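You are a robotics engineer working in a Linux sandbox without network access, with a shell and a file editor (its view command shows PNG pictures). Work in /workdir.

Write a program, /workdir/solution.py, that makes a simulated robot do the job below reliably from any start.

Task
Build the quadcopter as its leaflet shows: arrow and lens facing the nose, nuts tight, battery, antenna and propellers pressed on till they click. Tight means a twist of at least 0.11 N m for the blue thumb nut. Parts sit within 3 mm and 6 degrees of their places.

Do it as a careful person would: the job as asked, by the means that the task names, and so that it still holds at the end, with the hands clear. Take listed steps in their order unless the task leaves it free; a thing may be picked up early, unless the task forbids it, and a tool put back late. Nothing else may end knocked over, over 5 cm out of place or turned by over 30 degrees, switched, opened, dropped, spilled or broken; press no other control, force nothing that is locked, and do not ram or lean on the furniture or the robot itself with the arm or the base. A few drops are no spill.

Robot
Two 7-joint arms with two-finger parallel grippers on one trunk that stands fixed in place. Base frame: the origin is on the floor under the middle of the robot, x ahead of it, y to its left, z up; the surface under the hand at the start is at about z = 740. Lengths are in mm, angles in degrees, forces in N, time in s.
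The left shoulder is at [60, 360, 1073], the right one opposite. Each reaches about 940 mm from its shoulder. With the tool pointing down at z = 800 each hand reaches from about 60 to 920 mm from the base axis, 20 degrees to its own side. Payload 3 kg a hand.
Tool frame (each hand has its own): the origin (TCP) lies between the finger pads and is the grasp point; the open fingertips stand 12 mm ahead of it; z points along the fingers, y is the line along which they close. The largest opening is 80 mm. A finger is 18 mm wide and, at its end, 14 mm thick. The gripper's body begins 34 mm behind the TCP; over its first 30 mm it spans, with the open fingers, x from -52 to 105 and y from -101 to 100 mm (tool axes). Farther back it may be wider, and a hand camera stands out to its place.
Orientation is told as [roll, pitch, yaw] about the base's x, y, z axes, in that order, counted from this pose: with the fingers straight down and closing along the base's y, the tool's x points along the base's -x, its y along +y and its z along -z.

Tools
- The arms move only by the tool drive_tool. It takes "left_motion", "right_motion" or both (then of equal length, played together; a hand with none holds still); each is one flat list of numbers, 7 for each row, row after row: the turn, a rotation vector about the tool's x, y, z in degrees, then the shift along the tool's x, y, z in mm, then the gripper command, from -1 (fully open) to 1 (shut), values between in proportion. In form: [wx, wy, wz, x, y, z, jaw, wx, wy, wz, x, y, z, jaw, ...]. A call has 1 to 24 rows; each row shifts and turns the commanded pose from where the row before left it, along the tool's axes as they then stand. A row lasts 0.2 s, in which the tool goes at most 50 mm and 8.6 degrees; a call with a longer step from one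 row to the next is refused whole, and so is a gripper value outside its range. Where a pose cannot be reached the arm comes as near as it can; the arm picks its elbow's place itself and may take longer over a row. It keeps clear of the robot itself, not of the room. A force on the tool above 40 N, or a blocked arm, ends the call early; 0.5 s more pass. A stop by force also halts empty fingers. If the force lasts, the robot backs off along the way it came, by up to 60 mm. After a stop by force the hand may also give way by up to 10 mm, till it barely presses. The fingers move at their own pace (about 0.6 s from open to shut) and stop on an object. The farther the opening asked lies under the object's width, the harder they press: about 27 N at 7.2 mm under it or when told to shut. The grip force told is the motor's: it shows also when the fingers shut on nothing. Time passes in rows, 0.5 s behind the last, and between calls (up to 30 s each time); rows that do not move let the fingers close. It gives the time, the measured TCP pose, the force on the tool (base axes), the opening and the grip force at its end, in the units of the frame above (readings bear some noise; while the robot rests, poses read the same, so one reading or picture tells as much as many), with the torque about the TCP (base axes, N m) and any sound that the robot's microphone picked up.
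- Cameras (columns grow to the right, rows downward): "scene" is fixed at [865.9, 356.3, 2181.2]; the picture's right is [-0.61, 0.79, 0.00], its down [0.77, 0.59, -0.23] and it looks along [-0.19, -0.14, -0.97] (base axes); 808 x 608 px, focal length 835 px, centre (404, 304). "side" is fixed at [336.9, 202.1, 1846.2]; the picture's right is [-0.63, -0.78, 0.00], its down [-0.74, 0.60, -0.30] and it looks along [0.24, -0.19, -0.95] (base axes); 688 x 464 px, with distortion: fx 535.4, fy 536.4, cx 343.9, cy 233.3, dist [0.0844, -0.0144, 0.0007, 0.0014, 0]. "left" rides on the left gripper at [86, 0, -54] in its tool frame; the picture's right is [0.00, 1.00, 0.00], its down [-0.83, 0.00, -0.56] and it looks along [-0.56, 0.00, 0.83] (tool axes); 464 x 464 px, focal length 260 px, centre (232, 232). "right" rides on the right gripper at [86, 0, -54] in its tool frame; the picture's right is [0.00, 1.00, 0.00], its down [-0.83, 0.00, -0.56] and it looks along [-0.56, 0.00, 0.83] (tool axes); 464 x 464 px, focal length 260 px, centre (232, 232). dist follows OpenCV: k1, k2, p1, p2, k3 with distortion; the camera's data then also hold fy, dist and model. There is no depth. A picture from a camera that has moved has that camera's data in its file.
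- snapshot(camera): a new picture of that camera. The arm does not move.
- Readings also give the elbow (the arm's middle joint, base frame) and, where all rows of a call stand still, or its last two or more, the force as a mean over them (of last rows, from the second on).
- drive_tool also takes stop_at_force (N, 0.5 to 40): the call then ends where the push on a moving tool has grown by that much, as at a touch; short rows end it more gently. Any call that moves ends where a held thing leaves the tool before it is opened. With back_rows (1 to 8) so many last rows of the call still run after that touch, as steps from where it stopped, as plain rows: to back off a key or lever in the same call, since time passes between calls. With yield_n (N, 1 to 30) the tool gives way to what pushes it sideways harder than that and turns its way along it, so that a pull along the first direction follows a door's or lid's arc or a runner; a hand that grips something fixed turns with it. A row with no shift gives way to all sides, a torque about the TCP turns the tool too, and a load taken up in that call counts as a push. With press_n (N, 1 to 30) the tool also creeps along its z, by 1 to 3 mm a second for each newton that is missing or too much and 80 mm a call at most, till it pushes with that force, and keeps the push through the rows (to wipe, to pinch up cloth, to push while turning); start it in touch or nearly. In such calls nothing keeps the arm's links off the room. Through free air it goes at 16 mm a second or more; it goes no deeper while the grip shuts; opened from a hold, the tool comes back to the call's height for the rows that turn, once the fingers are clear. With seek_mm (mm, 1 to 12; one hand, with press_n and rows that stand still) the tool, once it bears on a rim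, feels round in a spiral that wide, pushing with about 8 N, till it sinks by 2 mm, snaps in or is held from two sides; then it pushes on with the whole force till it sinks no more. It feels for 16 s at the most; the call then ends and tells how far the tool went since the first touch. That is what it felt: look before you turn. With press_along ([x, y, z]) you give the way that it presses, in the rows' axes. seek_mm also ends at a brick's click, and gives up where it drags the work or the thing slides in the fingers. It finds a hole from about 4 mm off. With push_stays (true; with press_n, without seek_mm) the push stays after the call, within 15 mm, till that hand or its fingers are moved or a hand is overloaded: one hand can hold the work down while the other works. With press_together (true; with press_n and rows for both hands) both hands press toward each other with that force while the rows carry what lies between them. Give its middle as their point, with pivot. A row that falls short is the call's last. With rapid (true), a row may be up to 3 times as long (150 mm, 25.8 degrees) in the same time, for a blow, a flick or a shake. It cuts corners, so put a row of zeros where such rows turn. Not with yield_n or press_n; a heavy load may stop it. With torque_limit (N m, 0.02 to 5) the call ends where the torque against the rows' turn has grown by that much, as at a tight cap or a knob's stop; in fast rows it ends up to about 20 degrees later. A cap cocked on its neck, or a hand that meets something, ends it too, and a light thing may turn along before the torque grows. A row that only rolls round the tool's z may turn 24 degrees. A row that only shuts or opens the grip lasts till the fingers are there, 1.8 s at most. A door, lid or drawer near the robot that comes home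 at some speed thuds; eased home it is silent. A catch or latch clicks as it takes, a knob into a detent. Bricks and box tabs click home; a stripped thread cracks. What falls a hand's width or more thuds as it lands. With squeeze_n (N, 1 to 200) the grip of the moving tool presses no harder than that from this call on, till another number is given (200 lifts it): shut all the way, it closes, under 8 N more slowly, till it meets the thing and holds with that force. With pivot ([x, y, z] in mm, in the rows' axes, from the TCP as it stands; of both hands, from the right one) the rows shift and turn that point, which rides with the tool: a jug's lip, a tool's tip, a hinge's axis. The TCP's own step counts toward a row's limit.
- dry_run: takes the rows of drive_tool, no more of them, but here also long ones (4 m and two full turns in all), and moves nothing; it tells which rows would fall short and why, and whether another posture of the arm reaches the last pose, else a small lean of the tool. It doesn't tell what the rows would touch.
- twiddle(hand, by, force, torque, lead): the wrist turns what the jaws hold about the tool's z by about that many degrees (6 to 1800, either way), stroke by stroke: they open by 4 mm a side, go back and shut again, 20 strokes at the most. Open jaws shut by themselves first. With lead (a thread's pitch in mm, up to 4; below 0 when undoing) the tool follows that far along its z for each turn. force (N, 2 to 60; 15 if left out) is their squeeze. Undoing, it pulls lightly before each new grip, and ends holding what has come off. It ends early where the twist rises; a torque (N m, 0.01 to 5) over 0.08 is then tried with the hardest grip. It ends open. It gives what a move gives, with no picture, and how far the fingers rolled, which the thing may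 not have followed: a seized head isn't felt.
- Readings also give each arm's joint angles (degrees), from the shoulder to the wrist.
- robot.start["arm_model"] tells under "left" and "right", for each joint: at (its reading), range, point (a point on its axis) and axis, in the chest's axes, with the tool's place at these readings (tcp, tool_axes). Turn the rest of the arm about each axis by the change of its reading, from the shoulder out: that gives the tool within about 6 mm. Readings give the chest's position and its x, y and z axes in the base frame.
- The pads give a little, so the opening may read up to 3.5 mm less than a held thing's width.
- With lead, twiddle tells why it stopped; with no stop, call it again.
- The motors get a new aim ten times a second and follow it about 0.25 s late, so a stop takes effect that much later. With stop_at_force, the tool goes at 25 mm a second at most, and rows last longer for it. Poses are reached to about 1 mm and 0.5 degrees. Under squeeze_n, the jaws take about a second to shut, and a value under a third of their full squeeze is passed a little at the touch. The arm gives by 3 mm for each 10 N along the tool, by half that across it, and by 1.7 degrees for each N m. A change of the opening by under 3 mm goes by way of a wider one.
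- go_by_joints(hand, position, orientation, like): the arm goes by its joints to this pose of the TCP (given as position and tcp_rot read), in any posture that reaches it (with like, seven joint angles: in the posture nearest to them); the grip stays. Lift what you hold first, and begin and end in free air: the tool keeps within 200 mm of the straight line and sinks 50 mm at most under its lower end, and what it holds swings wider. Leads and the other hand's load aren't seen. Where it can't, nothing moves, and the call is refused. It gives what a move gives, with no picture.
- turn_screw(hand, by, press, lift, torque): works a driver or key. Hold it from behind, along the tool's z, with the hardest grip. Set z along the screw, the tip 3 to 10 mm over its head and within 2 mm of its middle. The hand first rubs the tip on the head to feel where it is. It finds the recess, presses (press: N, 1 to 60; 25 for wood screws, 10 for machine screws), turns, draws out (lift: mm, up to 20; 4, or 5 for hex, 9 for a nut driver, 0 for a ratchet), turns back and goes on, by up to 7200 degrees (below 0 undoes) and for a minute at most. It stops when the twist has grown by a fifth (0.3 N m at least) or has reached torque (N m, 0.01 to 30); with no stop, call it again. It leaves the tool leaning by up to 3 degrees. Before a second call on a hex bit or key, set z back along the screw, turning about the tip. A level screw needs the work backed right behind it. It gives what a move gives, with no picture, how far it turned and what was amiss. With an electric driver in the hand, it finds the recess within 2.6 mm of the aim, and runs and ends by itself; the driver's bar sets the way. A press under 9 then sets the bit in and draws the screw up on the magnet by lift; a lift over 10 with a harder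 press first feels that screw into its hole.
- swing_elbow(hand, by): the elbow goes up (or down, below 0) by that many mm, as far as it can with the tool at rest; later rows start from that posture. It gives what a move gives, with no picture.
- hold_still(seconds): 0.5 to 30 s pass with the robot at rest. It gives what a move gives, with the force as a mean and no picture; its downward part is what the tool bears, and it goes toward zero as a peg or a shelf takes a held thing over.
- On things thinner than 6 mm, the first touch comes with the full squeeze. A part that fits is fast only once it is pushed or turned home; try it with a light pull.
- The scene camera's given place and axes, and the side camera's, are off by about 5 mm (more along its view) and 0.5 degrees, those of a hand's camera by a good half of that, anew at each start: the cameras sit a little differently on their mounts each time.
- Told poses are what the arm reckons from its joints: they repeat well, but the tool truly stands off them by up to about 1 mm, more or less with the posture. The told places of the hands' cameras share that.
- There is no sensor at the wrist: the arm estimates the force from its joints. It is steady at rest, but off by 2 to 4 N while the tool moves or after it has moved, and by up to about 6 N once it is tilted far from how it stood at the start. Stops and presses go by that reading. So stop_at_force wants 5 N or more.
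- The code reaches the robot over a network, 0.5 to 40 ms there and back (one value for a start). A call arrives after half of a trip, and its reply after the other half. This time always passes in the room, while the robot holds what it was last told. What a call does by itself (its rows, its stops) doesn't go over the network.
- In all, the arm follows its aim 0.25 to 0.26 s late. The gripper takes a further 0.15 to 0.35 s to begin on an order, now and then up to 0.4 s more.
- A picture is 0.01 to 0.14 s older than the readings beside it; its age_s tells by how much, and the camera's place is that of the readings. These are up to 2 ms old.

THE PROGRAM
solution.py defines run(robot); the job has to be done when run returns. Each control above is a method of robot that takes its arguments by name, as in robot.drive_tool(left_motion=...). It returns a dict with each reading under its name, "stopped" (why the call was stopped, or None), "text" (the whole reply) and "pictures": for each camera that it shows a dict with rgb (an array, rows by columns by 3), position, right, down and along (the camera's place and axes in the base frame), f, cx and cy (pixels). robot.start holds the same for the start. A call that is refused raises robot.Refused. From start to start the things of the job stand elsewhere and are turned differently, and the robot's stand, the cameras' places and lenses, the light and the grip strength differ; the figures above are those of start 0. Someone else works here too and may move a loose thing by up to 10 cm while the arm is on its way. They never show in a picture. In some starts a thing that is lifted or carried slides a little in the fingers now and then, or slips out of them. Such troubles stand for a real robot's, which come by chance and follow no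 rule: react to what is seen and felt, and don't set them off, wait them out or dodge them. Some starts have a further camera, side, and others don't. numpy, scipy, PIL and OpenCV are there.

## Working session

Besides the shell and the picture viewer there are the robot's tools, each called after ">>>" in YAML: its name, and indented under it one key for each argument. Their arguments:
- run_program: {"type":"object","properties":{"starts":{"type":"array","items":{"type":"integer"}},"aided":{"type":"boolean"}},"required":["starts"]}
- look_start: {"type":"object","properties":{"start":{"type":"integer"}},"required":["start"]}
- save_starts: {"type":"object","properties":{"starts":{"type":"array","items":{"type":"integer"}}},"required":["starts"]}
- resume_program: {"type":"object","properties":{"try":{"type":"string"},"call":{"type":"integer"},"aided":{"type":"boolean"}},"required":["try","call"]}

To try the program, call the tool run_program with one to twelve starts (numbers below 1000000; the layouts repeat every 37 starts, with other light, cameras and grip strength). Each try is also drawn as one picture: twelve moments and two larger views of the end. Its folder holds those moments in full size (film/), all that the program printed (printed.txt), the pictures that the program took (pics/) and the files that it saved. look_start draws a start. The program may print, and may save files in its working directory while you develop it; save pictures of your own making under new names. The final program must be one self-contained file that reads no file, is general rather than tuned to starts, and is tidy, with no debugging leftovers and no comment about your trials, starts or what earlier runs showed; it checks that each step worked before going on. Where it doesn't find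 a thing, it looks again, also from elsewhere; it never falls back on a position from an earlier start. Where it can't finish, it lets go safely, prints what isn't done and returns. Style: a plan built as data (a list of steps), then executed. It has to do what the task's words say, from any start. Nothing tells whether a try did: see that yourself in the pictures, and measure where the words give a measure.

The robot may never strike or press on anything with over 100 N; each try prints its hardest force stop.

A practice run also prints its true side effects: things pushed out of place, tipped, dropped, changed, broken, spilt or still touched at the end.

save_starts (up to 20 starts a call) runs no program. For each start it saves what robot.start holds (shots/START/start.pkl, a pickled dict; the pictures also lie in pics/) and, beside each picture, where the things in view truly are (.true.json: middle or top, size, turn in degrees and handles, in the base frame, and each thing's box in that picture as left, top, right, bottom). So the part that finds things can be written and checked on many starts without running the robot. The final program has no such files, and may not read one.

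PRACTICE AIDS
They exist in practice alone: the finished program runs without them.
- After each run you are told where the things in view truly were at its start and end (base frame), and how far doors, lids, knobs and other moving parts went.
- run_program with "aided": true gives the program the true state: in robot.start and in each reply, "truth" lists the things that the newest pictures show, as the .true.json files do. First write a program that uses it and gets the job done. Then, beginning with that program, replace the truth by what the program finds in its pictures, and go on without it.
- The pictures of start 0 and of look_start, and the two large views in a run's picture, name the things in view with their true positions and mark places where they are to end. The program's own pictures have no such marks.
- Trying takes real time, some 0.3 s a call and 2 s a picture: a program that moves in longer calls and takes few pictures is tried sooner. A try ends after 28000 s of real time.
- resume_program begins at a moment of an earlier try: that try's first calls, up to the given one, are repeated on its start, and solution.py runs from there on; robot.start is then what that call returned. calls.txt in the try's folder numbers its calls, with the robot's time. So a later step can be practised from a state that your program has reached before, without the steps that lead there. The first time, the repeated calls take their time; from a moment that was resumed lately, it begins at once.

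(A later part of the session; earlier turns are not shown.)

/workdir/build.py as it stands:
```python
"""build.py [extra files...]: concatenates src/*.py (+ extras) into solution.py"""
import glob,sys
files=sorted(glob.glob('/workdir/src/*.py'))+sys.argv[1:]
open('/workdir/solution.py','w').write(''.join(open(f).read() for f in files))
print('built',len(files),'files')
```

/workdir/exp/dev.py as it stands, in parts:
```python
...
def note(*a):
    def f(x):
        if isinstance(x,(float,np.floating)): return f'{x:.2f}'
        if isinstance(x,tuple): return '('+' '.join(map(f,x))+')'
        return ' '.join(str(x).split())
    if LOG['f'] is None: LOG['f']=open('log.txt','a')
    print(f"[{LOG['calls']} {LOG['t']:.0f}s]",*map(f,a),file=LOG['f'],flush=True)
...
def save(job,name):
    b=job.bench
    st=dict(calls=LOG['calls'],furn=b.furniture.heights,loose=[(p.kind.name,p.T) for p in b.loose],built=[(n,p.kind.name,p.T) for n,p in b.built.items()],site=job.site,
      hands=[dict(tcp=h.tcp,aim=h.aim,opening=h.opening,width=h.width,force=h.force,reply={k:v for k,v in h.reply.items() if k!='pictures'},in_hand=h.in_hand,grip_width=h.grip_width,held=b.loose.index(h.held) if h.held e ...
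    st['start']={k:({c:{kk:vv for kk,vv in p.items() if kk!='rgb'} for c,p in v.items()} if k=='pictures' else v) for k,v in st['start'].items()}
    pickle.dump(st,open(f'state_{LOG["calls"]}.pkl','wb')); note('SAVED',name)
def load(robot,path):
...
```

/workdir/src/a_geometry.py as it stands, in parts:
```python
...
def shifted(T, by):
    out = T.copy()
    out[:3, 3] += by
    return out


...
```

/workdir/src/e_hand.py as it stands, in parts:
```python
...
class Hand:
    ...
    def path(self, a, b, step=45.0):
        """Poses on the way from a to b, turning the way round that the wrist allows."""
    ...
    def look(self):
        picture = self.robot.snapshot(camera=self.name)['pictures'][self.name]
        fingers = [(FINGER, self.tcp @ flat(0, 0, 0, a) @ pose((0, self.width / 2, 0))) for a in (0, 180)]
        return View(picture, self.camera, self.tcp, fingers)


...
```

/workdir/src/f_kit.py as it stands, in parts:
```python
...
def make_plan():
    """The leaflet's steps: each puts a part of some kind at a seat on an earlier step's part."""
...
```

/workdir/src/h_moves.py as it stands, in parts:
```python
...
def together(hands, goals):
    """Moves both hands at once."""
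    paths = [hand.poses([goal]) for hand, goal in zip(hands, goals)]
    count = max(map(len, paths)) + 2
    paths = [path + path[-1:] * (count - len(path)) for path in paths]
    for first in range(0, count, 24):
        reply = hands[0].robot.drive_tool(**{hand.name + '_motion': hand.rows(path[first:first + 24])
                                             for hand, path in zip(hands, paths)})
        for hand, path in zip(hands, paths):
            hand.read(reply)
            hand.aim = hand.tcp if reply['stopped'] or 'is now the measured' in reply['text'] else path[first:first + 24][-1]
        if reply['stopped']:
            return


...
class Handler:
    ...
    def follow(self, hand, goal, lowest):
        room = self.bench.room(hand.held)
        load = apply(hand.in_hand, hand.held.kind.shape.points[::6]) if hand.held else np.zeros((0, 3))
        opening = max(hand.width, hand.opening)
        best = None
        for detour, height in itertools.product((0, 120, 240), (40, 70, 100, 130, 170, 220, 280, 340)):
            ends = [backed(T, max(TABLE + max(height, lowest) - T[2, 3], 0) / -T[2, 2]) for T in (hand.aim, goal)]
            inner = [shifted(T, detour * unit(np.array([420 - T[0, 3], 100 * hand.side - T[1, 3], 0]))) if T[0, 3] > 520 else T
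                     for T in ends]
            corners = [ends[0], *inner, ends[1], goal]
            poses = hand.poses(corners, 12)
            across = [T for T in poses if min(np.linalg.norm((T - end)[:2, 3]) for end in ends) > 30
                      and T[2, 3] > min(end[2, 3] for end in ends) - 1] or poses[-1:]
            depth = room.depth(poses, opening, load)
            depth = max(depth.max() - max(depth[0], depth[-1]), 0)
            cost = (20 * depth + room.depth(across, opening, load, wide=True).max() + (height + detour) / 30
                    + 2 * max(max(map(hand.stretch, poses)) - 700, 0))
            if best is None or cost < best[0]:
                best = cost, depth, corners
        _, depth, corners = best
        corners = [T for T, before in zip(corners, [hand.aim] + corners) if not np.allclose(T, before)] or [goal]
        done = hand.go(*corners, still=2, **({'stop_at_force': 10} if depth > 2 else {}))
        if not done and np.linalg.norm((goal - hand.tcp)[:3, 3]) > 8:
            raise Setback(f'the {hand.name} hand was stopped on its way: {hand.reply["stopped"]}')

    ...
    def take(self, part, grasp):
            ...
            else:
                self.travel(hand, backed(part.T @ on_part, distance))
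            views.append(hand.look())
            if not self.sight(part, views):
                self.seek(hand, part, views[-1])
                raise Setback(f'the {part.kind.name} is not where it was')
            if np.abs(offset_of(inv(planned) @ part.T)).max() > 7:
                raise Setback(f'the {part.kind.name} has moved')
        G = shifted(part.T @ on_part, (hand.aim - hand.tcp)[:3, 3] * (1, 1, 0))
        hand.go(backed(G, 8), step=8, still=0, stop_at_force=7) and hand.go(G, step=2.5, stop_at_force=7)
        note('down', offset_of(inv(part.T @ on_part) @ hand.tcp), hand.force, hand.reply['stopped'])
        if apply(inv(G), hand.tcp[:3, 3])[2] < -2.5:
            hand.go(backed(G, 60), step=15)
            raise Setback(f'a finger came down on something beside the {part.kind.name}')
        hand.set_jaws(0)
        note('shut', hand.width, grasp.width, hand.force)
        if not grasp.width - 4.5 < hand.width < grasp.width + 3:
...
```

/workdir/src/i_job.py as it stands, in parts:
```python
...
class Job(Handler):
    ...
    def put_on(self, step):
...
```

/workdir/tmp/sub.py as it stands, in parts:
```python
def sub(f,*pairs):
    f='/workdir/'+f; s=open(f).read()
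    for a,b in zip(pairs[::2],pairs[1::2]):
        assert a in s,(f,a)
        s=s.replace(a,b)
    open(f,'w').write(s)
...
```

```bash
cd /workdir && cat src/i_job.py exp/dev.py exp/e3.py tmp/lib.py tmp/sub.py
```

```text
# ---------------------------------------------------------------- the job

class Job(Handler):
    def __init__(self, robot):
        super().__init__(robot)
        self.drone = None

    def choose_site(self, frame):
        """A pose for the frame, in easy reach of both hands, with as few parts as can be in the drone's way."""
        def distances(relief):
            return Relief(cv2.distanceTransform((relief.heights == 0).astype(np.uint8), cv2.DIST_L2, 5) * Relief.CELL)
        places = grid(np.arange(340.0, 620, 10), np.arange(-180.0, 181, 10)).reshape(-1, 3)[:, :2]
        outline, feet = DRONE.top[::60, :2], DRONE.top[np.abs(DRONE.top[:, :2]).max(1) < 95][::40, :2]
        fixed = distances(self.bench.furniture)
        tall = distances(Relief(self.bench.furniture.heights > 35)).at(places)
        loose = [(part, distances(Relief().add(apply(part.T, part.kind.top)))) for part in self.bench.loose if part is not frame]
        options = []
        for yaw in range(0, 180, 10):
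            cost = (np.linalg.norm((places - (440, 0)) * (1, 1.3), axis=1) / 120 + np.maximum(230 - tall, 0) / 5
                    + np.maximum(32 - fixed.at(places[:, None] + turned(feet, yaw)).min(1), 0))
            for part, distance in loose:
                gap = distance.at(places[:, None] + turned(outline, yaw)).min(1)
                if part.kind.name == 'antenna':
                    gap = np.minimum(gap, distance.at(places) - 115)
                cost += (gap < 30) * (2 if part.kind.name == 'antenna' else 1) + np.maximum(55 - gap, 0) / 100
            options += [(cost.min(), flat(*places[cost.argmin()], TABLE, yaw + turn)) for turn in (0, 180)]
        best = min(cost for cost, _ in options)
        return [T for cost, T in sorted(options, key=lambda option: option[0]) if cost < best + 0.4]

    def make_room(self, part, T):
        """Moves loose parts out of the way of a part that is to go to pose T."""
        needed = Relief().add(apply(T, part.kind.top)).grown(26)
        for other in list(self.bench.loose):
            close = other.kind.name == 'antenna' and np.linalg.norm((other.T - self.site)[:2, 3]) < 140
            if other is not part and (close or needed.at(apply(other.T, other.kind.top)).any()):
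                self.shift(other)

    def fetch(self, part, goals):
        """Takes the part in such a way that it can be put at one of the goals; gives the hand and that goal's index."""
        room = self.bench.room(part)
        for _ in range(3):
            best = None
            for grasp in self.grasps(part, part.T, goals, room)[:12]:
                for index, goal in enumerate(goals):
                    G = goal @ grasp.on_part
                    if grasp.hand.reaches(G):
                        cost = grasp.cost + 10 * room.depth([G], grasp.width + 9)[0] + abs(grasp.hand.spin(G)) / 100
                        cost += min(room.depth([G], grasp.width + 9, wide=True)[0], 40) / 20
                        if best is None or cost < best[0]:
                            best = cost, grasp, index
            note('fetch', part.kind.name, part.T[:2, 3], best and (best[0], best[1].cost, best[1].hand.name))
            if best and best[0] < 22:
                self.take(part, best[1])
                return best[1].hand, best[2]
            self.shift(part, goals)
        raise Setback(f'no good grasp for the {part.kind.name}')

    def lay_frame(self):
        frame = next(part for part in self.bench.loose if part.kind.name == 'frame')
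        sites = self.choose_site(frame)
        ways = [(grasp.cost + np.abs(yaw_of(inv(frame.T) @ T)) / 180 + rank / 10, grasp, T)
                for grasp in self.grasps(frame, frame.T)[:30] for rank, T in enumerate(sites)
                if grasp.hand.reaches(T @ grasp.on_part)]
        _, grasp, self.site = min(ways, key=lambda way: way[0])
        note('site', offset_of(self.site), grasp.hand.name, offset_of(grasp.on_part @ DOWN), grasp.cost)
        self.make_room(frame, self.site)
        self.take(frame, grasp)
        self.set_down(grasp.hand, self.site)
        self.site = frame.T
        self.install('frame', frame)

    def install(self, name, part):
        self.bench.loose.remove(part)
        self.bench.built[name] = part
        self.drone = self.bench.drone()

    def sight_drone(self, views, base=None, around=()):
        """Refines the drone's pose from the views, and gives that of its part named base."""
        bench, frame = self.bench, self.bench.built['frame']
        T, support = fit(self.drone.shape, frame.T, views, (6, 6, 1, 0.25, 0.25, 6), around, prior=levelled(frame.T))
        note('drone', offset_of(inv(frame.T) @ T), support)
        if support < 0.4:
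            raise Setback('the drone is not where it was')
        bench.move_drone(T)
        self.site = T
        if base:
            part = bench.built[base]
            others = [other.thing for other in bench.built.values() if other is not part]
            T, support = fit(part.kind.shape, part.T, views, (0.5, 0.5, 0.1, 0.1, 0.1, 0.7), others, (2.5, 1.5))
            note('base', offset_of(inv(part.T) @ T), support)
            return T if support > 0.4 else part.T

    def line_up(self, hand, goal):
        """Brings the held part to the goal from above, making up for the arm's own small miss."""
        aim = goal @ inv(hand.in_hand)
        wanted = aim
        for attempt in range(5):
            hand.go(raised(aim, 5), step=10, still=0) if hand.aim[2, 3] > aim[2, 3] + 20 else None
            hand.go(raised(aim, 5), aim, step=3)
            miss = apply(inv(goal) @ hand.tcp @ hand.in_hand, hand.held.kind.holes) - hand.held.kind.holes
            note('line', offset_of(inv(goal) @ hand.tcp @ hand.in_hand))
            if np.linalg.norm(miss[:, :2], axis=1).max() < 0.3 + 0.05 * attempt:
                break
            aim = aim @ pose(*np.split(offset_of(inv(hand.tcp) @ wanted) * (1 if attempt == 0 else 0.7), 2))

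    def put_on(self, step):
        bench, kind = self.bench, KINDS[step.kind]
        seats = [step.seat @ twin for twin in kind.twins]
        goals = [bench.built[step.base].T @ seat for seat in seats]
        part = min((part for part in bench.loose if part.kind is kind), key=lambda part: np.linalg.norm((part.T - goals[0])[:2, 3]))
        self.make_room(part, goals[0])
        hand, index = self.fetch(part, goals)
        seat = seats[index]
        self.travel(hand, raised(goals[index] @ inv(hand.in_hand), kind.entry + 38), 40)
        views = []
        for height in (kind.entry + 5, kind.entry + 2.5):
            views.append(hand.look())
            self.check_load(hand, views[-1])
            goal = self.sight_drone(views, step.base) @ seat
            if len(views) == 1:
                hand.go(raised(goal @ inv(hand.in_hand), height), step=8)
        self.line_up(hand, raised(goal, height))
        getattr(self, step.finish)(hand, goal)
        self.let_go(hand)
        view = hand.look()
        part.T = goal
        goal = self.sight_drone([view], step.base, [part.thing]) @ seat
        others = [other.thing for other in bench.built.values()]
        part.T, support = fit(kind.shape, goal, [view], (1, 1, 2, 1.5, 1.5, 3), others)
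        note('RESULT', step.name, offset_of(inv(goal) @ part.T), support)
        self.install(step.name, part)

    def lower(self, hand, goal, beyond, force):
        """Lowers the held part to a little beyond the goal, or till it bears; gives its height over the goal."""
        start = hand.aim
        total = (hand.tcp @ hand.in_hand - goal)[2, 3] + beyond
        depths = np.r_[np.arange(1, min(7, total)), np.arange(7, total - beyond - 3, 3), np.arange(max(total - beyond - 3, 7), total), total]
        hand.drive([raised(start, -depth) for depth in (*depths, total)], stop_at_force=force)
        miss = offset_of(inv(goal) @ hand.tcp @ hand.in_hand)
        note('lower', miss, hand.force, hand.reply['stopped'], sounds(hand))
        return miss[2]

    def lay(self, hand, goal):
        self.lower(hand, goal, 2, 9)

    def click(self, hand, goal):
        self.lower(hand, goal, 2, 9)
        for _ in range(4):
            hand.go(raised(hand.aim, -2), step=1)
            note('press', offset_of(inv(goal) @ hand.tcp @ hand.in_hand), hand.force, hand.reply['stopped'], sounds(hand))

    def screw(self, hand, goal):
        self.lower(hand, goal, 2, 6)
        raise SystemExit


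import pickle, os, json, time, traceback
np.set_printoptions(suppress=True,precision=2,linewidth=220)
LOG={'calls':0,'t':0,'f':None}
def note(*a):
    def f(x):
        if isinstance(x,(float,np.floating)): return f'{x:.2f}'
        if isinstance(x,tuple): return '('+' '.join(map(f,x))+')'
        return ' '.join(str(x).split())
    if LOG['f'] is None: LOG['f']=open('log.txt','a')
    print(f"[{LOG['calls']} {LOG['t']:.0f}s]",*map(f,a),file=LOG['f'],flush=True)
def sounds(hand):
    return [l for l in hand.reply['text'].split('\n') if not l.startswith(('left','right','chest','time','stopped'))]
class Counted:
    def __init__(s,robot,start): s.r=robot; s.start=start; s.Refused=robot.Refused
    def __getattr__(s,n):
        def call(**k):
            r=getattr(s.r,n)(**k); LOG['calls']+=1; LOG['t']=r.get('time',LOG['t']); return r
        return call
def save(job,name):
    b=job.bench
    st=dict(calls=LOG['calls'],furn=b.furniture.heights,loose=[(p.kind.name,p.T) for p in b.loose],built=[(n,p.kind.name,p.T) for n,p in b.built.items()],site=job.site,
      hands=[dict(tcp=h.tcp,aim=h.aim,opening=h.opening,width=h.width,force=h.force,reply={k:v for k,v in h.reply.items() if k!='pictures'},in_hand=h.in_hand,grip_width=h.grip_width,held=b.loose.index(h.held) if h.held else None,cam=(h.camera.nominal,h.camera.error,h.camera.gains)) for h in job.hands],start=job.hands[0].robot.start)
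    st['start']={k:({c:{kk:vv for kk,vv in p.items() if kk!='rgb'} for c,p in v.items()} if k=='pictures' else v) for k,v in st['start'].items()}
    pickle.dump(st,open(f'state_{LOG["calls"]}.pkl','wb')); note('SAVED',name)
def load(robot,path):
    st=pickle.load(open(path,'rb')); LOG['calls']=st['calls']
    job=Job(Counted(robot,st['start'])); b=job.bench
    b.furniture=Relief(st['furn']); b.loose=[Part(KINDS[k],T) for k,T in st['loose']]; b.built={n:Part(KINDS[k],T) for n,k,T in st['built']}; job.site=st['site']
    if b.built: job.drone=b.drone()
    for h,d in zip(job.hands,st['hands']):
        h.camera.nominal,h.camera.error,h.camera.gains=d.pop('cam'); i=d.pop('held'); h.__dict__.update(d); h.held=None if i is None else b.loose[i]
    return job
def run(robot):
    job=Job(Counted(robot,robot.start))
    try:
        job.explore(); note([(p.kind.name,p.T[:2,3].round()) for p in job.bench.loose],[offset_of(h.camera.error) for h in job.hands]); save(job,'explored')
        job.lay_frame(); save(job,'frame')
        for step in make_plan():
            job.put_on(step); save(job,step.name)
    except SystemExit: save(job,'exit')
    except Exception: note(traceback.format_exc()); print(traceback.format_exc()); save(job,'error')
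import glob
for f in sorted(glob.glob('/workdir/src/*.py')): exec(compile(open(f).read(),f,'exec'))
exec(open('/workdir/tmp/common.py').read())
def overlay(view,items,box=None,scale=2,around=()):
    im=cv2.resize(np.clip(view.image,0,255).astype(np.uint8),None,fx=scale,fy=scale,interpolation=cv2.INTER_CUBIC)
    for shape,T in items:
        o=Outline(shape,T,view,around)
        if not len(o.points): continue
        px=o.project(T)[0]; s=o.support(T)
        for p,q in zip(px,s): cv2.circle(im,tuple(np.round(((p+0.5)*scale-0.5)*16).astype(int).tolist()),10,(0,255,0) if q>0.5 else (255,0,255),-1,cv2.LINE_AA,4)
    if box is not None:
        c,h=box; im=cv2.getRectSubPix(im,(2*h,2*h),tuple(map(float,(np.array(c)+0.5)*scale)))
    return im
np.set_printoptions(suppress=True,precision=2,linewidth=200)
def fingers(tcp,w): return [(FINGER,tcp@flat(0,0,0,a)@pose((0,w/2,0))) for a in (0,180)]
def dbviews(run):
    cams={}; out=[]
    for d in loaddb(run):
        if 'R' not in d: continue
        tcp=np.eye(4); tcp[:3,:3]=d['R']; tcp[:3,3]=d['p']
        cam=cams.setdefault(d['h'],Camera(inv(tcp)@told_pose(d['cam'])))
        v=View(d['cam'],cam,tcp,fingers(tcp,d['w'])); v.name=d['name']; v.h=d['h']; out.append(v)
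    return out
def fakecal(vs,s):
    "calibrate survey cameras on true part poses"
    tr=[(k,T) for k,T in truth(s) if k in ('frame','red arm','canopy','battery','orange propeller','silver arm')]
    shp={'frame':Shape(frame_solids()),'red arm':Shape(arm_solids(RED)),'silver arm':Shape(arm_solids(SILVER)),'canopy':Shape(canopy_solids()),'battery':Shape(battery_solids()),'orange propeller':Shape(propeller_solids(ORANGE,1))}
    for h in ('left','right'):
        V=[v for v in vs if v.h==h]; L=[]
        for v in V:
            for k,T in tr:
                if v.clear(T[None,:3,3])[0]<0.5: continue
                own,sc=fit(shp[k],T,[v],(8,8,0.3,0.3,0.3,3),reaches=(6,4,2,1.5),limit=150)
                if sc>0.5: o=Outline(shp[k],own,v,limit=150); L.append((o,o.match(own,1.5),T))
        cam=V[0].camera; st=1/np.array([3.5]*3+[.4]*3)
        for tol in (10,5,2,1.5,1.5):
            m,J=zip(*[o.equations(T,f,tol) for o,f,T in L]); A=np.vstack([np.vstack(J)[:,6:],np.diag(st)]); b=np.concatenate([*m,-offset_of(cam.error)*st])
            d=np.linalg.solve(A.T@A,A.T@b); cam.error=cam.error@pose(d[:3],d[3:])
        print(h,offset_of(cam.error))
def sub(f,*pairs):
    f='/workdir/'+f; s=open(f).read()
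    for a,b in zip(pairs[::2],pairs[1::2]):
        assert a in s,(f,a)
        s=s.replace(a,b)
    open(f,'w').write(s)
def between(f,a,b,new):
    f='/workdir/'+f; s=open(f).read(); i=s.index(a); j=s.index(b,i) if b else len(s)
    open(f,'w').write(s[:i]+new+s[j:])
```

```bash
cd /workdir && ls runs/010_start0 runs/010_start0/pics | head -80 && tail -8 runs/010_start0/calls.txt | cut -c1-900 && cat runs/010_start0/log.txt | head -70
```

```text
runs/010_start0:
calls.txt
film
film.png
log.txt
pics
printed.txt
solution.py
state_121.pkl
state_39.pkl
state_56.pkl
state_75.pkl
state_97.pkl

runs/010_start0/pics:
000_left.json
000_left.png
000_right.json
000_right.png
000_scene.json
000_scene.png
000_side.json
000_side.png
003_left.json
003_left.png
004_right.json
004_right.png
006_left.json
006_left.png
007_right.json
007_right.png
010_left.json
010_left.png
011_right.json
011_right.png
013_left.json
013_left.png
014_right.json
014_right.png
016_left.json
016_left.png
017_right.json
017_right.png
019_left.json
019_left.png
020_right.json
020_right.png
023_left.json
023_left.png
024_right.json
024_right.png
026_left.json
026_left.png
027_right.json
027_right.png
031_right.json
031_right.png
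034_right.json
034_right.png
036_right.json
036_right.png
040_left.json
040_left.png
043_left.json
043_left.png
045_left.json
045_left.png
048_left.json
048_left.png
050_left.json
050_left.png
055_left.json
055_left.png
058_left.json
058_left.png
065_left.json
065_left.png
068_left.json
068_left.png
070_left.json
114 175.1 s snapshot
115 176.8 s drive_tool
116 176.8 s snapshot
117 178.2 s drive_tool
118 178.2 s snapshot
119 180.0 s drive_tool
120 181.6 s drive_tool
121 183.1 s drive_tool
[39 54s] [('frame', array([552., 81.])), ('red arm', array([883., 425.])), ('red arm', array([520., 438.])), ('silver arm', array([663., 280.])), ('silver arm', array([611., 459.])), ('canopy', array([767., 362.])), ('power board', array([562., 210.])), ('battery', array([667., -70.])), ('orange propeller', array([561., -32.])), ('orange propeller', array([ 405., -226.])), ('green propeller', array([ 681., -192.])), ('green propeller', array([ 512., -305.])), ('flight controller', array([752., 209.])), ('antenna', array([431., -75.])), ('nut', array([ 817., -275.])), ('nut', array([ 571., -168.])), ('camera', array([ 786., -194.]))] [array([-1.87, -2.21, 3.9 , 0.06, 0.16, 0.19]), array([ 1.78, -1.84, -5.06, 0.47, -0.06, -0.08])]
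[39 54s] SAVED explored
[39 54s] site [ 370. 70. 740. -0. -0. -160.] left [ 71.2 -0. 17.5 0. -0. 180. ] 0.56
[41 78s] sight frame [-0.25 1.17 -0.06 -0.13 -0.07 -0.1 ] 0.90 0.90
[43 80s] sight frame [ 0.05 0.06 0.16 -0.03 -0.03 -0.07] 0.88 0.86
[45 83s] down [ 0.26 -0.18 0.72 0.16 0. 0. ] [ 1. -0.6 0.2] None
[46 85s] shut 28.50 28.50 [ 0.7 -1. 0.3]
[47 85s] held [-0.02 0.25 0.18 -0.04 -0.11 0.1 ] 0.81 [ 71.71 -0.38 16.57 0.16 -0.47 179.99]
[50 88s] load [-0.08 -0.02 0.01 0. -0.01 -0.05] 0.81
[56 96s] sight frame [ 0.09 -0.14 -0.1 -0.17 -0.16 -0.01] 0.87 0.87
[56 96s] SAVED frame
[56 96s] fetch red arm [519.92 437.54] (2.34 0.19 left)
[58 99s] sight red arm [ 0.88 -0.56 0.1 -0. -0.04 0.16] 0.85 0.85
[60 101s] sight red arm [-0.08 -0.1 -0.05 0.11 -0.18 -0.02] 0.85 0.85
[62 104s] down [-0.02 -0.2 -0.37 0. 0.12 -0.03] [-0.2 -1. 0.4] None
[63 106s] shut 14.10 14.50 [-0.1 -1.3 0.5]
[64 106s] held [ 0.1 -0.21 -0.08 0.37 -0.14 0.21] 0.73 [-5.04 0.32 14.87 -0.38 0.27 -0.18]
[67 112s] load [-0.23 0.02 -0.01 -0.03 0.34 0.01] 0.71
[67 112s] drone [ 0.22 -0.02 0.6 0.24 -0.11 0.03] 0.82
[67 112s] base [ 0.01 -0.01 -0.02 0.01 -0.02 0.01] 0.82
[69 113s] load [-0.05 -0.02 -0.01 -0.06 0.07 -0.04] 0.59
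[69 113s] drone [-0.06 -0.12 -0.3 -0.03 -0.12 0.03] 0.73
[69 113s] base [-0.01 -0. 0. 0.01 -0.03 0. ] 0.72
[70 115s] line [ 0.04 -0.22 0.15 -0.14 -0.1 -0.06]
[71 118s] lower [-0.09 0.54 -0.49 -0.14 0.3 -0.06] [-0.1 0.1 4. ] None []
[75 122s] drone [0.44 0.56 0.15 0.07 0.14 0.2 ] 0.80
[75 122s] base [-0. 0. -0.01 0.02 -0.02 0.01] 0.77
[75 122s] RESULT front right arm [ 0.31 0.07 -0.48 0.02 -0.18 -0.31] 0.78
[75 122s] SAVED front right arm
[75 122s] fetch silver arm [663.15 279.54] (1.93 0.85 left)
[77 126s] sight silver arm [-0.07 0.81 0.09 0.1 -0.22 0.04] 0.81 0.80
[79 127s] sight silver arm [-0.11 -0.23 0.03 0.03 -0.15 -0.07] 0.73 0.68
[81 131s] down [-0.73 0.2 -0.41 0.03 -0.02 0.07] [-0.5 -0.8 0.5] None
[82 132s] shut 14.10 14.50 [-0.5 -1.5 0.5]
[83 132s] held [ 0.17 -0.28 0.05 0.31 -0.06 -0.16] 0.63 [-4.53 0.34 14.67 -0.34 0.04 0.09]
[86 137s] load [-0.04 0.01 0. 0.02 0.02 -0.01] 0.70
[86 137s] drone [ 0.13 -0.63 -0.03 -0.13 0.35 -0.02] 0.82
[86 137s] base [-0. -0.02 0.02 -0. 0.01 -0.01] 0.86
[88 139s] load [-0.05 0.01 0.01 0.03 -0.01 0.04] 0.67
[88 139s] drone [ 0.09 -0.03 -0.01 0.07 -0.11 0.01] 0.78
[88 139s] base [-0. -0.01 0.02 0. -0. -0.01] 0.80
[89 141s] line [ 0.02 -0.66 -0.11 -0.04 -0.19 -0.25]
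[90 142s] line [0.72 0.26 0.25 0.16 0.31 0.25]
[91 144s] line [ 0.27 -0.49 0.38 -0.04 -0.09 0.25]
[92 145s] line [ 0.03 -0.08 0.17 -0.04 0.01 -0.25]
[93 148s] lower [ 0.34 0.17 -0.1 0.06 -0.29 -0.25] [-1. 0.4 1.3] stopped in row 14 (left hand): the force on the tool changed by as much as was asked; the commanded pose now lies on the row's line, as far along as the tool got []
[97 153s] drone [-0.27 0.09 0.05 -0.06 0.14 0.08] 0.83
[97 153s] base [-0.02 -0.01 -0. 0. 0. -0.04] 0.81
[97 153s] RESULT front left arm [ 0.09 0.09 -0.19 0.25 -0.37 -0.32] 0.79
[97 153s] SAVED front left arm
[97 153s] fetch red arm [882.89 425.48] None
[97 153s] shift red arm left [-49.38 -0.97 18.21 6.98 -9.99 0.61] 9.78
[99 158s] sight red arm [ 0.02 -0.4 -0.01 0.09 -0.06 -0.12] 0.81 0.80
[101 159s] sight red arm [-0.24 0.07 0.33 0.05 0.01 -0.02] 0.78 0.77
[103 162s] down [ 0.13 -1.27 1.35 0.55 -0.36 -0.01] [-0.4 -1.4 0.9] stopped in row 5 (left hand): the force on the tool changed by as much as was asked; the commanded pose now lies on the row's line, as far along as the tool got
[104 164s] shut 15.50 16 [-0.2 -2. 0.8]
[105 164s] held [ 1.36 0.77 0.04 1.6 -0.59 0.83] 0.74 [-50.43 -0.39 17.47 4.77 -9.8 -0.16]
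[108 168s] load [-0.03 0.08 -0. 0.55 0.01 -0.02] 0.81
[114 175s] sight red arm [-1.18 0.5 -0.08 0.13 -0.06 -0.88] 0.80 0.81
[114 175s] fetch red arm [638.5 299.2] (1.34 0.13 left)
[116 177s] sight red arm [ 0.19 0.35 0.1 -0.04 -0.06 -0. ] 0.86 0.86
[118 178s] sight red arm [ 0.06 -0.15 -0.21 0.05 -0.23 0.06] 0.84 0.82
[120 182s] down [-0.48 -0.43 -3.43 0.74 -0.16 0.09] [-0.2 -1.6 1.8] None
[121 183s] Traceback (most recent call last): File "solution.py", line 1462, in run job.put_on(step); save(job,step.name) ~~~~~~~~~~^^^^^^ File "solution.py", line 1379, in put_on hand, index = self.fetch(part, goals) ~~~~~~~~~~^^^^^^^^^^^^^ File "solution.py", line 1320, in fetch self.take(part, best[1]) ~~~~~~~~~^^^^^^^^^^^^^^^ File "solution.py", line 1168, in take raise Setback(f'a finger came down on something beside the {part.kind.name}') <run_path>.Setback: a finger came down on something beside the red arm
[121 183s] SAVED error
```

View /workdir/runs/010_start0/film.png

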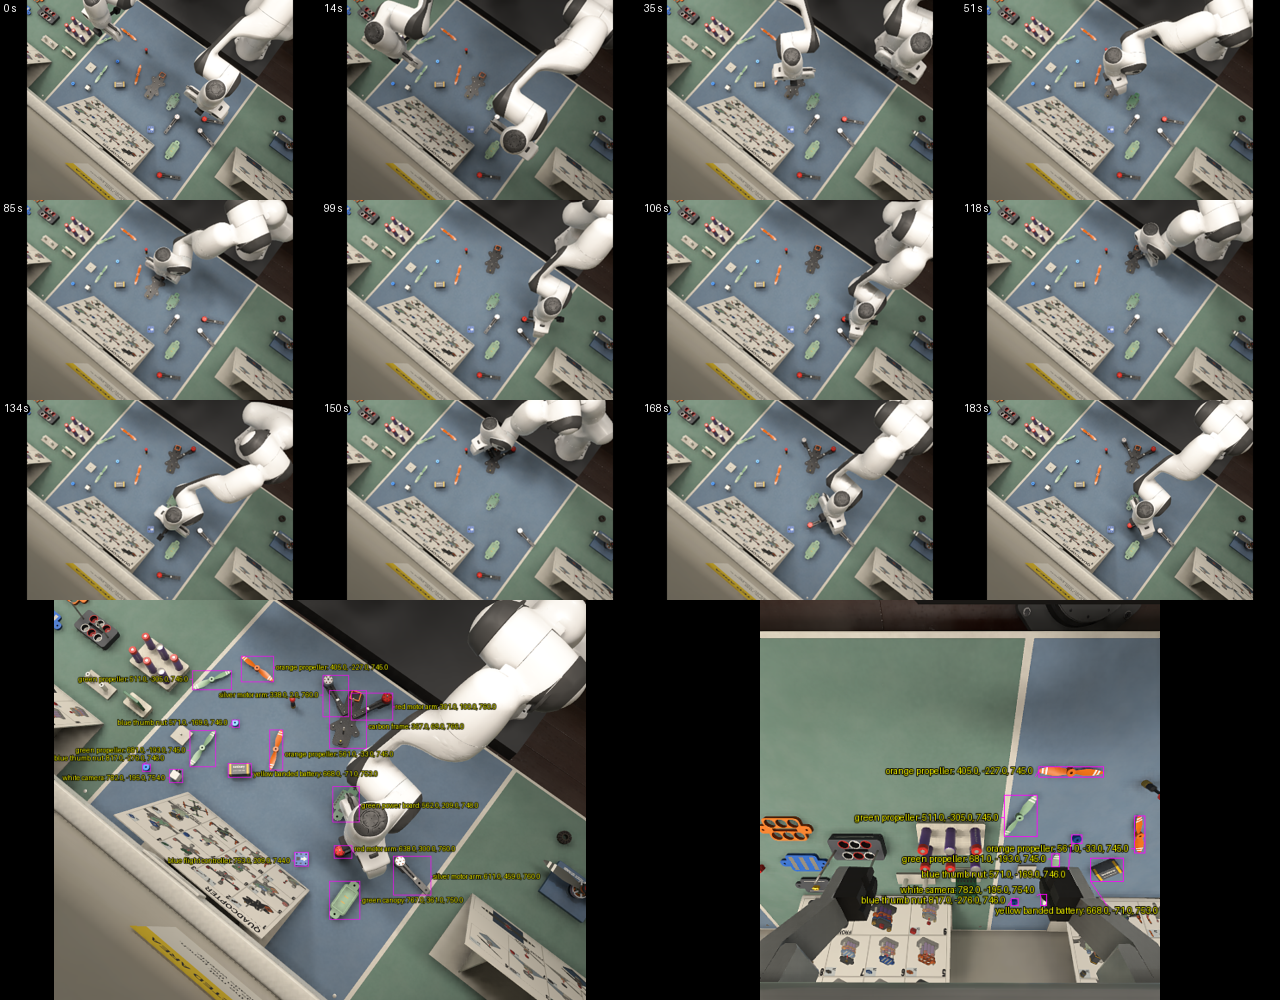

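```bash
cd /workdir && ls runs/010_start0/pics | tail -8; cat runs/010_start0/printed.txt | tail -30 | cut -c1-400
```

```text
127_left.json
127_left.png
133_left.json
133_left.png
136_left.json
136_left.png
138_left.json
138_left.png
Traceback (most recent call last):
  File "solution.py", line 1462, in run
    job.put_on(step); save(job,step.name)
    ~~~~~~~~~~^^^^^^
  File "solution.py", line 1379, in put_on
    hand, index = self.fetch(part, goals)
                  ~~~~~~~~~~^^^^^^^^^^^^^
  File "solution.py", line 1320, in fetch
    self.take(part, best[1])
    ~~~~~~~~~^^^^^^^^^^^^^^^
  File "solution.py", line 1168, in take
    raise Setback(f'a finger came down on something beside the {part.kind.name}')
<run_path>.Setback: a finger came down on something beside the red arm
```

```bash
cd /workdir && cat > exp/e4.py <<'E'
def run(robot):
    print(robot.start['text'])
    r=robot.hold_still(seconds=1); print(r['text'])
    r=robot.drive_tool(left_motion=[0,0,0,0,0,0,1-28.5/40]*3); print(r['text'])
    robot.snapshot(camera='left')
E
python build.py exp/dev.py exp/e4.py
```

```text
built 11 files
```

>>> resume_program:
  try: "010_start0"
  call: 120
  aided: true

```text
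start 0: the program ran to its end; ended at 184 s after 3 calls; force stops 0; side effects: none; picture: runs/011_start0/film.png
truly, at the start (base frame, mm): carbon frame middle [550.0, 80.0, 766.0], turned -85.0 degrees; red motor arm middle [882.0, 426.0, 760.0], turned -61.0 degrees; silver motor arm middle [611.0, 459.0, 760.0], turned -99.0 degrees; red motor arm middle [519.0, 437.0, 760.0], turned -63.0 degrees; silver motor arm middle [664.0, 279.0, 760.0], turned -180.0 degrees; green power board middle [562.0, 209.0, 748.0], turned 96.0 degrees; blue flight controller middle [753.0, 209.0, 744.0], turned -144.0 degrees; white camera middle [782.0, -195.0, 754.0], turned -84.0 degrees; green canopy middle [767.0, 361.0, 750.0], turned 92.0 degrees; orange propeller middle [561.0, -33.0, 745.0], turned 114.0 degrees; green propeller middle [681.0, -193.0, 745.0], turned 96.0 degrees; orange propeller middle [405.0, -227.0, 745.0], turned -2.0 degrees; green propeller middle [511.0, -305.0, 745.0], turned -115.0 degrees; blue thumb nut middle [817.0, -276.0, 746.0], turned 93.0 degrees; blue thumb nut middle [571.0, -169.0, 746.0], turned -147.0 degrees; yellow banded battery middle [668.0, -71.0, 753.0], turned 40.0 degrees
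truly, at the end (base frame, mm): carbon frame middle [367.0, 69.0, 766.0], turned -70.0 degrees; red motor arm middle [638.0, 300.0, 760.0], turned -31.0 degrees; silver motor arm middle [611.0, 459.0, 760.0], turned -99.0 degrees; red motor arm middle [301.0, 100.0, 760.0], turned 155.0 degrees; silver motor arm middle [338.0, 2.0, 760.0], turned -115.0 degrees; green power board middle [562.0, 209.0, 748.0], turned 96.0 degrees; blue flight controller middle [753.0, 209.0, 744.0], turned -144.0 degrees; white camera middle [782.0, -195.0, 754.0], turned -84.0 degrees; green canopy middle [767.0, 361.0, 750.0], turned 92.0 degrees; orange propeller middle [561.0, -33.0, 745.0], turned 114.0 degrees; green propeller middle [681.0, -193.0, 745.0], turned 96.0 degrees; orange propeller middle [405.0, -227.0, 745.0], turned -2.0 degrees; green propeller middle [511.0, -305.0, 745.0], turned -115.0 degrees; blue thumb nut middle [817.0, -276.0, 746.0], turned 93.0 degrees; blue thumb nut middle [571.0, -169.0, 746.0], turned -147.0 degrees; yellow banded battery middle [668.0, -71.0, 753.0], turned 40.0 degrees
time: 181.6
left_position: [634.6, 301.5, 757.4]
left_tcp_rot: [-0.6, -0.5, -31.0]
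left_contact_force: [-0.2, -1.6, 1.8]
left_wrist_torque: [0.33, 0.06, -0.07]
left_gripper_width: 28.5
left_gripper_force: 0.0
left_joint angles: [-0.9, 36.6, 6.0, 118.9, -6.8, 24.7, -20.9]
left_elbow: [314.1, 355.1, 1277.8]
right_position: [309.6, -429.5, 1060.8]
right_tcp_rot: [-0.2, -0.1, 0.1]
right_contact_force: [-1.8, 1.7, -0.2]
right_wrist_torque: [-0.28, -0.19, -0.11]
right_gripper_width: 79.9
right_gripper_force: 0.1
right_joint angles: [-20.2, -57.0, 4.4, 165.9, 3.7, 70.9, -19.0]
right_elbow: [-144.0, -278.0, 1314.1]
left joints allow a turn about the tool's z of: [220.0, -180.0]
chest position: [-0.1, -0.1, 1073.0]
chest axes: [[1.0, 0.0, 0.0], [0.0, 1.0, 0.0], [0.0, 0.0, 1.0]]
time: 183.1
left_position: [634.6, 301.5, 757.5]
left_tcp_rot: [-0.6, -0.5, -31.0]
left_contact_force: [-0.2, -2.1, 1.5]
left_mean force: [-0.14, -1.99, 1.6]
left_wrist_torque: [0.39, 0.04, -0.08]
left_gripper_width: 28.5
left_gripper_force: 0.1
left_joint angles: [-0.9, 36.6, 6.0, 118.9, -6.8, 24.7, -20.9]
left_elbow: [314.1, 355.1, 1277.8]
right_position: [309.6, -429.5, 1060.8]
right_tcp_rot: [-0.2, -0.1, 0.1]
right_contact_force: [-1.7, 1.5, -0.2]
right_mean force: [-1.7, 1.67, -0.15]
right_wrist_torque: [-0.35, -0.14, -0.16]
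right_gripper_width: 79.9
right_gripper_force: 0.0
right_joint angles: [-20.2, -57.0, 4.4, 165.9, 3.7, 70.9, -19.0]
right_elbow: [-144.0, -278.0, 1314.1]
chest position: [-0.1, -0.1, 1073.0]
chest axes: [[1.0, 0.0, 0.0], [0.0, 1.0, 0.0], [0.0, 0.0, 1.0]]
time: 184.2
left_position: [634.6, 301.5, 757.5]
left_tcp_rot: [-0.6, -0.5, -31.0]
left_contact_force: [0.1, -2.1, 1.7]
left_mean force: [-0.06, -2.22, 1.61]
left_wrist_torque: [0.36, 0.03, -0.07]
left_gripper_width: 28.5
left_gripper_force: 0.0
left_joint angles: [-0.9, 36.6, 6.0, 118.9, -6.8, 24.7, -20.9]
left_elbow: [314.1, 355.1, 1277.8]
right_position: [309.6, -429.5, 1060.8]
right_tcp_rot: [-0.2, -0.1, 0.1]
right_contact_force: [-1.7, 1.5, -0.1]
right_mean force: [-1.75, 1.48, -0.09]
right_wrist_torque: [-0.35, -0.13, -0.13]
right_gripper_width: 79.9
right_gripper_force: 0.1
right_joint angles: [-20.2, -57.0, 4.4, 165.9, 3.7, 70.9, -19.0]
right_elbow: [-144.0, -278.0, 1314.1]
left joints allow a turn about the tool's z of: [220.0, -180.0]
chest position: [-0.1, -0.1, 1073.0]
chest axes: [[1.0, 0.0, 0.0], [0.0, 1.0, 0.0], [0.0, 0.0, 1.0]]
```

```bash
cd /workdir && python -c "
import pickle
s=pickle.load(open('shots/0/start.pkl','rb'))
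for k,v in s['arm_model']['left'].items(): print(k,v)
print([k for k in s])
"
```

```text
at [-0.4, -3.6, 1.1, 135.46, 0.1, 48.13, 0.63]
range [[-164.0, 164.0], [-99.0, 99.0], [-164.0, 164.0], [6.0, 174.0], [-164.0, 164.0], [-33.0, 179.0], [-209.0, 119.0]]
point [[60.0, 360.0, 0.0], [60.0, 360.0, 0.0], [40.1, 359.9, 315.4], [122.5, 358.9, 320.6], [463.5, 354.9, 125.8], [463.5, 354.9, 125.8], [551.5, 353.9, 18.8]]
axis [[0.0, 0.0, -1.0], [-0.0069, 1.0, 0.0], [0.0628, 0.0004, -0.998], [0.0122, 0.9999, 0.0012], [-0.7447, 0.0083, 0.6673], [0.0111, 0.9999, 0.0], [-0.0002, 0.0, 1.0]]
slides [False, False, False, False, False, False, False]
tcp [551.5, 353.9, -81.2]
tool_axes [[-1.0, 0.0002, -0.0002], [0.0002, 1.0, 0.0], [0.0002, 0.0, -1.0]]
['stopped', 'text', 'time', 'left_position', 'left_tcp_rot', 'left_contact_force', 'left_wrist_torque', 'left_gripper_width', 'left_gripper_force', 'left_joint angles', 'left_elbow', 'right_position', 'right_tcp_rot', 'right_contact_force', 'right_wrist_torque', 'right_gripper_width', 'right_gripper_force', 'right_joint angles', 'right_elbow', 'chest position', 'chest axes', 'pictures', 'arm_model']
```

```bash
cd /workdir && cat > exp/e4.py <<'E'
def run(robot):
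    def d(rows,**k):
        r=robot.drive_tool(left_motion=[v for z in rows for v in (0,0,0,0,0,z,1-28.5/40)],**k)
        print(rows,r['left_position'],r['left_tcp_rot'],r['left_contact_force'],r['left_wrist_torque'],r['left_joint angles'],r['stopped'])
    for i in range(3): d([1,0])
    d([-10,-10,0]); d([8,8,0]); d([1,0]); d([0,0])
    robot.snapshot(camera='left')
E
python build.py exp/dev.py exp/e4.py
```

```text
built 11 files
```

>>> resume_program:
  try: "010_start0"
  call: 120
  aided: true

```text
start 0: the program ran to its end; ended at 188 s after 8 calls; force stops 0; side effects: none; picture: runs/012_start0/film.png
truly, at the start (base frame, mm): carbon frame middle [550.0, 80.0, 766.0], turned -85.0 degrees; red motor arm middle [882.0, 426.0, 760.0], turned -61.0 degrees; silver motor arm middle [611.0, 459.0, 760.0], turned -99.0 degrees; red motor arm middle [519.0, 437.0, 760.0], turned -63.0 degrees; silver motor arm middle [664.0, 279.0, 760.0], turned -180.0 degrees; green power board middle [562.0, 209.0, 748.0], turned 96.0 degrees; blue flight controller middle [753.0, 209.0, 744.0], turned -144.0 degrees; white camera middle [782.0, -195.0, 754.0], turned -84.0 degrees; green canopy middle [767.0, 361.0, 750.0], turned 92.0 degrees; orange propeller middle [561.0, -33.0, 745.0], turned 114.0 degrees; green propeller middle [681.0, -193.0, 745.0], turned 96.0 degrees; orange propeller middle [405.0, -227.0, 745.0], turned -2.0 degrees; green propeller middle [511.0, -305.0, 745.0], turned -115.0 degrees; blue thumb nut middle [817.0, -276.0, 746.0], turned 93.0 degrees; blue thumb nut middle [571.0, -169.0, 746.0], turned -147.0 degrees; yellow banded battery middle [668.0, -71.0, 753.0], turned 40.0 degrees
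truly, at the end (base frame, mm): carbon frame middle [367.0, 69.0, 766.0], turned -70.0 degrees; red motor arm middle [638.0, 300.0, 760.0], turned -31.0 degrees; silver motor arm middle [611.0, 459.0, 760.0], turned -99.0 degrees; red motor arm middle [301.0, 100.0, 760.0], turned 155.0 degrees; silver motor arm middle [338.0, 2.0, 760.0], turned -115.0 degrees; green power board middle [562.0, 209.0, 748.0], turned 96.0 degrees; blue flight controller middle [753.0, 209.0, 744.0], turned -144.0 degrees; white camera middle [782.0, -195.0, 754.0], turned -84.0 degrees; green canopy middle [767.0, 361.0, 750.0], turned 92.0 degrees; orange propeller middle [561.0, -33.0, 745.0], turned 114.0 degrees; green propeller middle [681.0, -193.0, 745.0], turned 96.0 degrees; orange propeller middle [405.0, -227.0, 745.0], turned -2.0 degrees; green propeller middle [511.0, -305.0, 745.0], turned -115.0 degrees; blue thumb nut middle [817.0, -276.0, 746.0], turned 93.0 degrees; blue thumb nut middle [571.0, -169.0, 746.0], turned -147.0 degrees; yellow banded battery middle [668.0, -71.0, 753.0], turned 40.0 degrees
[1, 0] [634.5, 301.3, 756.1] [-0.6, -0.5, -31.0] [0.1, -2.0, 0.8] [0.37, 0.05, -0.08] [-0.9, 36.7, 6.0, 118.9, -6.8, 24.6, -20.9] None
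[1, 0] [634.5, 301.2, 755.5] [-0.6, -0.5, -31.0] [-0.2, -2.9, 1.0] [0.44, 0.04, -0.09] [-0.9, 36.8, 6.0, 118.8, -6.8, 24.5, -20.9] None
[1, 0] [634.6, 301.1, 754.3] [-0.6, -0.5, -31.0] [0.8, -2.2, 1.1] [0.29, 0.08, -0.01] [-0.8, 37.0, 6.0, 118.8, -6.9, 24.4, -20.9] None
[-10, -10, 0] [634.2, 301.0, 773.8] [-0.6, -0.5, -31.0] [-0.8, 0.3, -0.9] [0.0, 0.03, -0.07] [-1.2, 34.3, 6.4, 119.7, -6.5, 26.2, -21.1] None
[8, 8, 0] [634.1, 300.8, 758.5] [-0.6, -0.5, -31.0] [0.0, -1.1, 2.1] [0.16, 0.03, -0.08] [-0.9, 36.4, 6.1, 119.1, -6.8, 24.7, -20.8] None
[1, 0] [634.0, 300.7, 757.4] [-0.6, -0.5, -31.0] [-0.7, -0.9, 1.7] [0.1, 0.01, -0.12] [-0.9, 36.5, 6.0, 119.0, -6.8, 24.6, -20.8] None
[0, 0] [634.0, 300.8, 757.4] [-0.6, -0.5, -31.0] [-0.7, -0.9, 1.5] [0.11, 0.0, -0.11] [-0.9, 36.5, 6.0, 119.0, -6.8, 24.6, -20.8] None
```

View /workdir/runs/010_start0/pics/138_left.png

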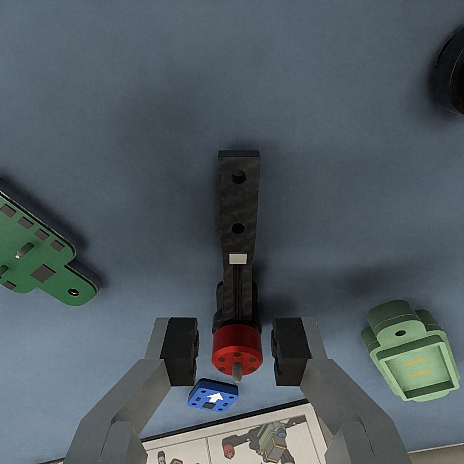

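```bash
cd /workdir && python - <<'E'
import sys; sys.path.insert(0,'tmp')
from sub import *
sub('src/e_hand.py',"""        picture = self.robot.snapshot(camera=self.name)['pictures'][self.name]
""","""        picture = self.robot.snapshot(camera=self.name)['pictures'][self.name]
        self.aim = self.tcp
""")
sub('src/h_moves.py',"""        if not done and np.linalg.norm((goal - hand.tcp)[:3, 3]) > 8:""","""        hand.aim = hand.tcp
        if not done and np.linalg.norm((goal - hand.tcp)[:3, 3]) > 8:""",
"G = shifted(part.T @ on_part, (hand.aim - hand.tcp)[:3, 3] * (1, 1, 0))","G = part.T @ on_part")
E
cat > exp/e5.py <<'E'
def run(robot):
    cfg=json.load(open('/workdir/exp/cfg.json'))
    job=load(robot,'/workdir/runs/'+cfg['state'])
    try:
        for step in make_plan():
            if step.name in job.bench.built or step.name in cfg.get('skip',()): continue
            job.put_on(step); save(job,step.name)
            if step.name==cfg.get('until'): break
    except SystemExit: save(job,'exit')
    except Exception: note(traceback.format_exc()); print(traceback.format_exc()); save(job,'error')
E
echo '{"state":"010_start0/state_97.pkl"}' > exp/cfg.json
python build.py exp/dev.py exp/e5.py
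```

```text
built 11 files
```

>>> resume_program:
  try: "010_start0"
  call: 97
  aided: true

```text
start 0: the program ran to its end; ended at 242 s after 66 calls; force stops 0; side effects: none; picture: runs/013_start0/film.png
truly, at the start (base frame, mm): carbon frame middle [550.0, 80.0, 766.0], turned -85.0 degrees; red motor arm middle [882.0, 426.0, 760.0], turned -61.0 degrees; silver motor arm middle [611.0, 459.0, 760.0], turned -99.0 degrees; red motor arm middle [519.0, 437.0, 760.0], turned -63.0 degrees; silver motor arm middle [664.0, 279.0, 760.0], turned -180.0 degrees; green power board middle [562.0, 209.0, 748.0], turned 96.0 degrees; blue flight controller middle [753.0, 209.0, 744.0], turned -144.0 degrees; white camera middle [782.0, -195.0, 754.0], turned -84.0 degrees; green canopy middle [767.0, 361.0, 750.0], turned 92.0 degrees; orange propeller middle [561.0, -33.0, 745.0], turned 114.0 degrees; green propeller middle [681.0, -193.0, 745.0], turned 96.0 degrees; orange propeller middle [405.0, -227.0, 745.0], turned -2.0 degrees; green propeller middle [511.0, -305.0, 745.0], turned -115.0 degrees; blue thumb nut middle [817.0, -276.0, 746.0], turned 93.0 degrees; blue thumb nut middle [571.0, -169.0, 746.0], turned -147.0 degrees; yellow banded battery middle [668.0, -71.0, 753.0], turned 40.0 degrees
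truly, at the end (base frame, mm): carbon frame middle [367.0, 68.0, 766.0], turned -70.0 degrees; red motor arm middle [437.0, 38.0, 760.0], turned -24.0 degrees; silver motor arm middle [400.0, 136.0, 760.0], turned 65.0 degrees; silver motor arm middle [338.0, 2.0, 760.0], turned -115.0 degrees; green power board middle [515.0, 187.0, 748.0], turned 95.0 degrees; blue flight controller middle [753.0, 209.0, 744.0], turned -144.0 degrees; white camera middle [782.0, -195.0, 754.0], turned -84.0 degrees; green canopy middle [767.0, 361.0, 750.0], turned 92.0 degrees; orange propeller middle [561.0, -33.0, 745.0], turned 114.0 degrees; green propeller middle [681.0, -193.0, 745.0], turned 96.0 degrees; orange propeller middle [405.0, -227.0, 745.0], turned -2.0 degrees; green propeller middle [511.0, -305.0, 745.0], turned -115.0 degrees; blue thumb nut middle [817.0, -276.0, 746.0], turned 93.0 degrees; blue thumb nut middle [571.0, -169.0, 746.0], turned -147.0 degrees; yellow banded battery middle [668.0, -71.0, 753.0], turned 40.0 degrees; red tipped antenna middle [431.0, -76.0, 769.0], turned -100.0 degrees
Traceback (most recent call last):
  File "solution.py", line 1464, in run
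    job.put_on(step); save(job,step.name)
    ~~~~~~~~~~^^^^^^
  File "solution.py", line 1381, in put_on
    hand, index = self.fetch(part, goals)
                  ~~~~~~~~~~^^^^^^^^^^^^^
  File "solution.py", line 1322, in fetch
    self.take(part, best[1])
    ~~~~~~~~~^^^^^^^^^^^^^^^
  File "solution.py", line 1162, in take
    raise Setback(f'the {part.kind.name} is not where it was')
<run_path>.Setback: the power board is not where it was
```

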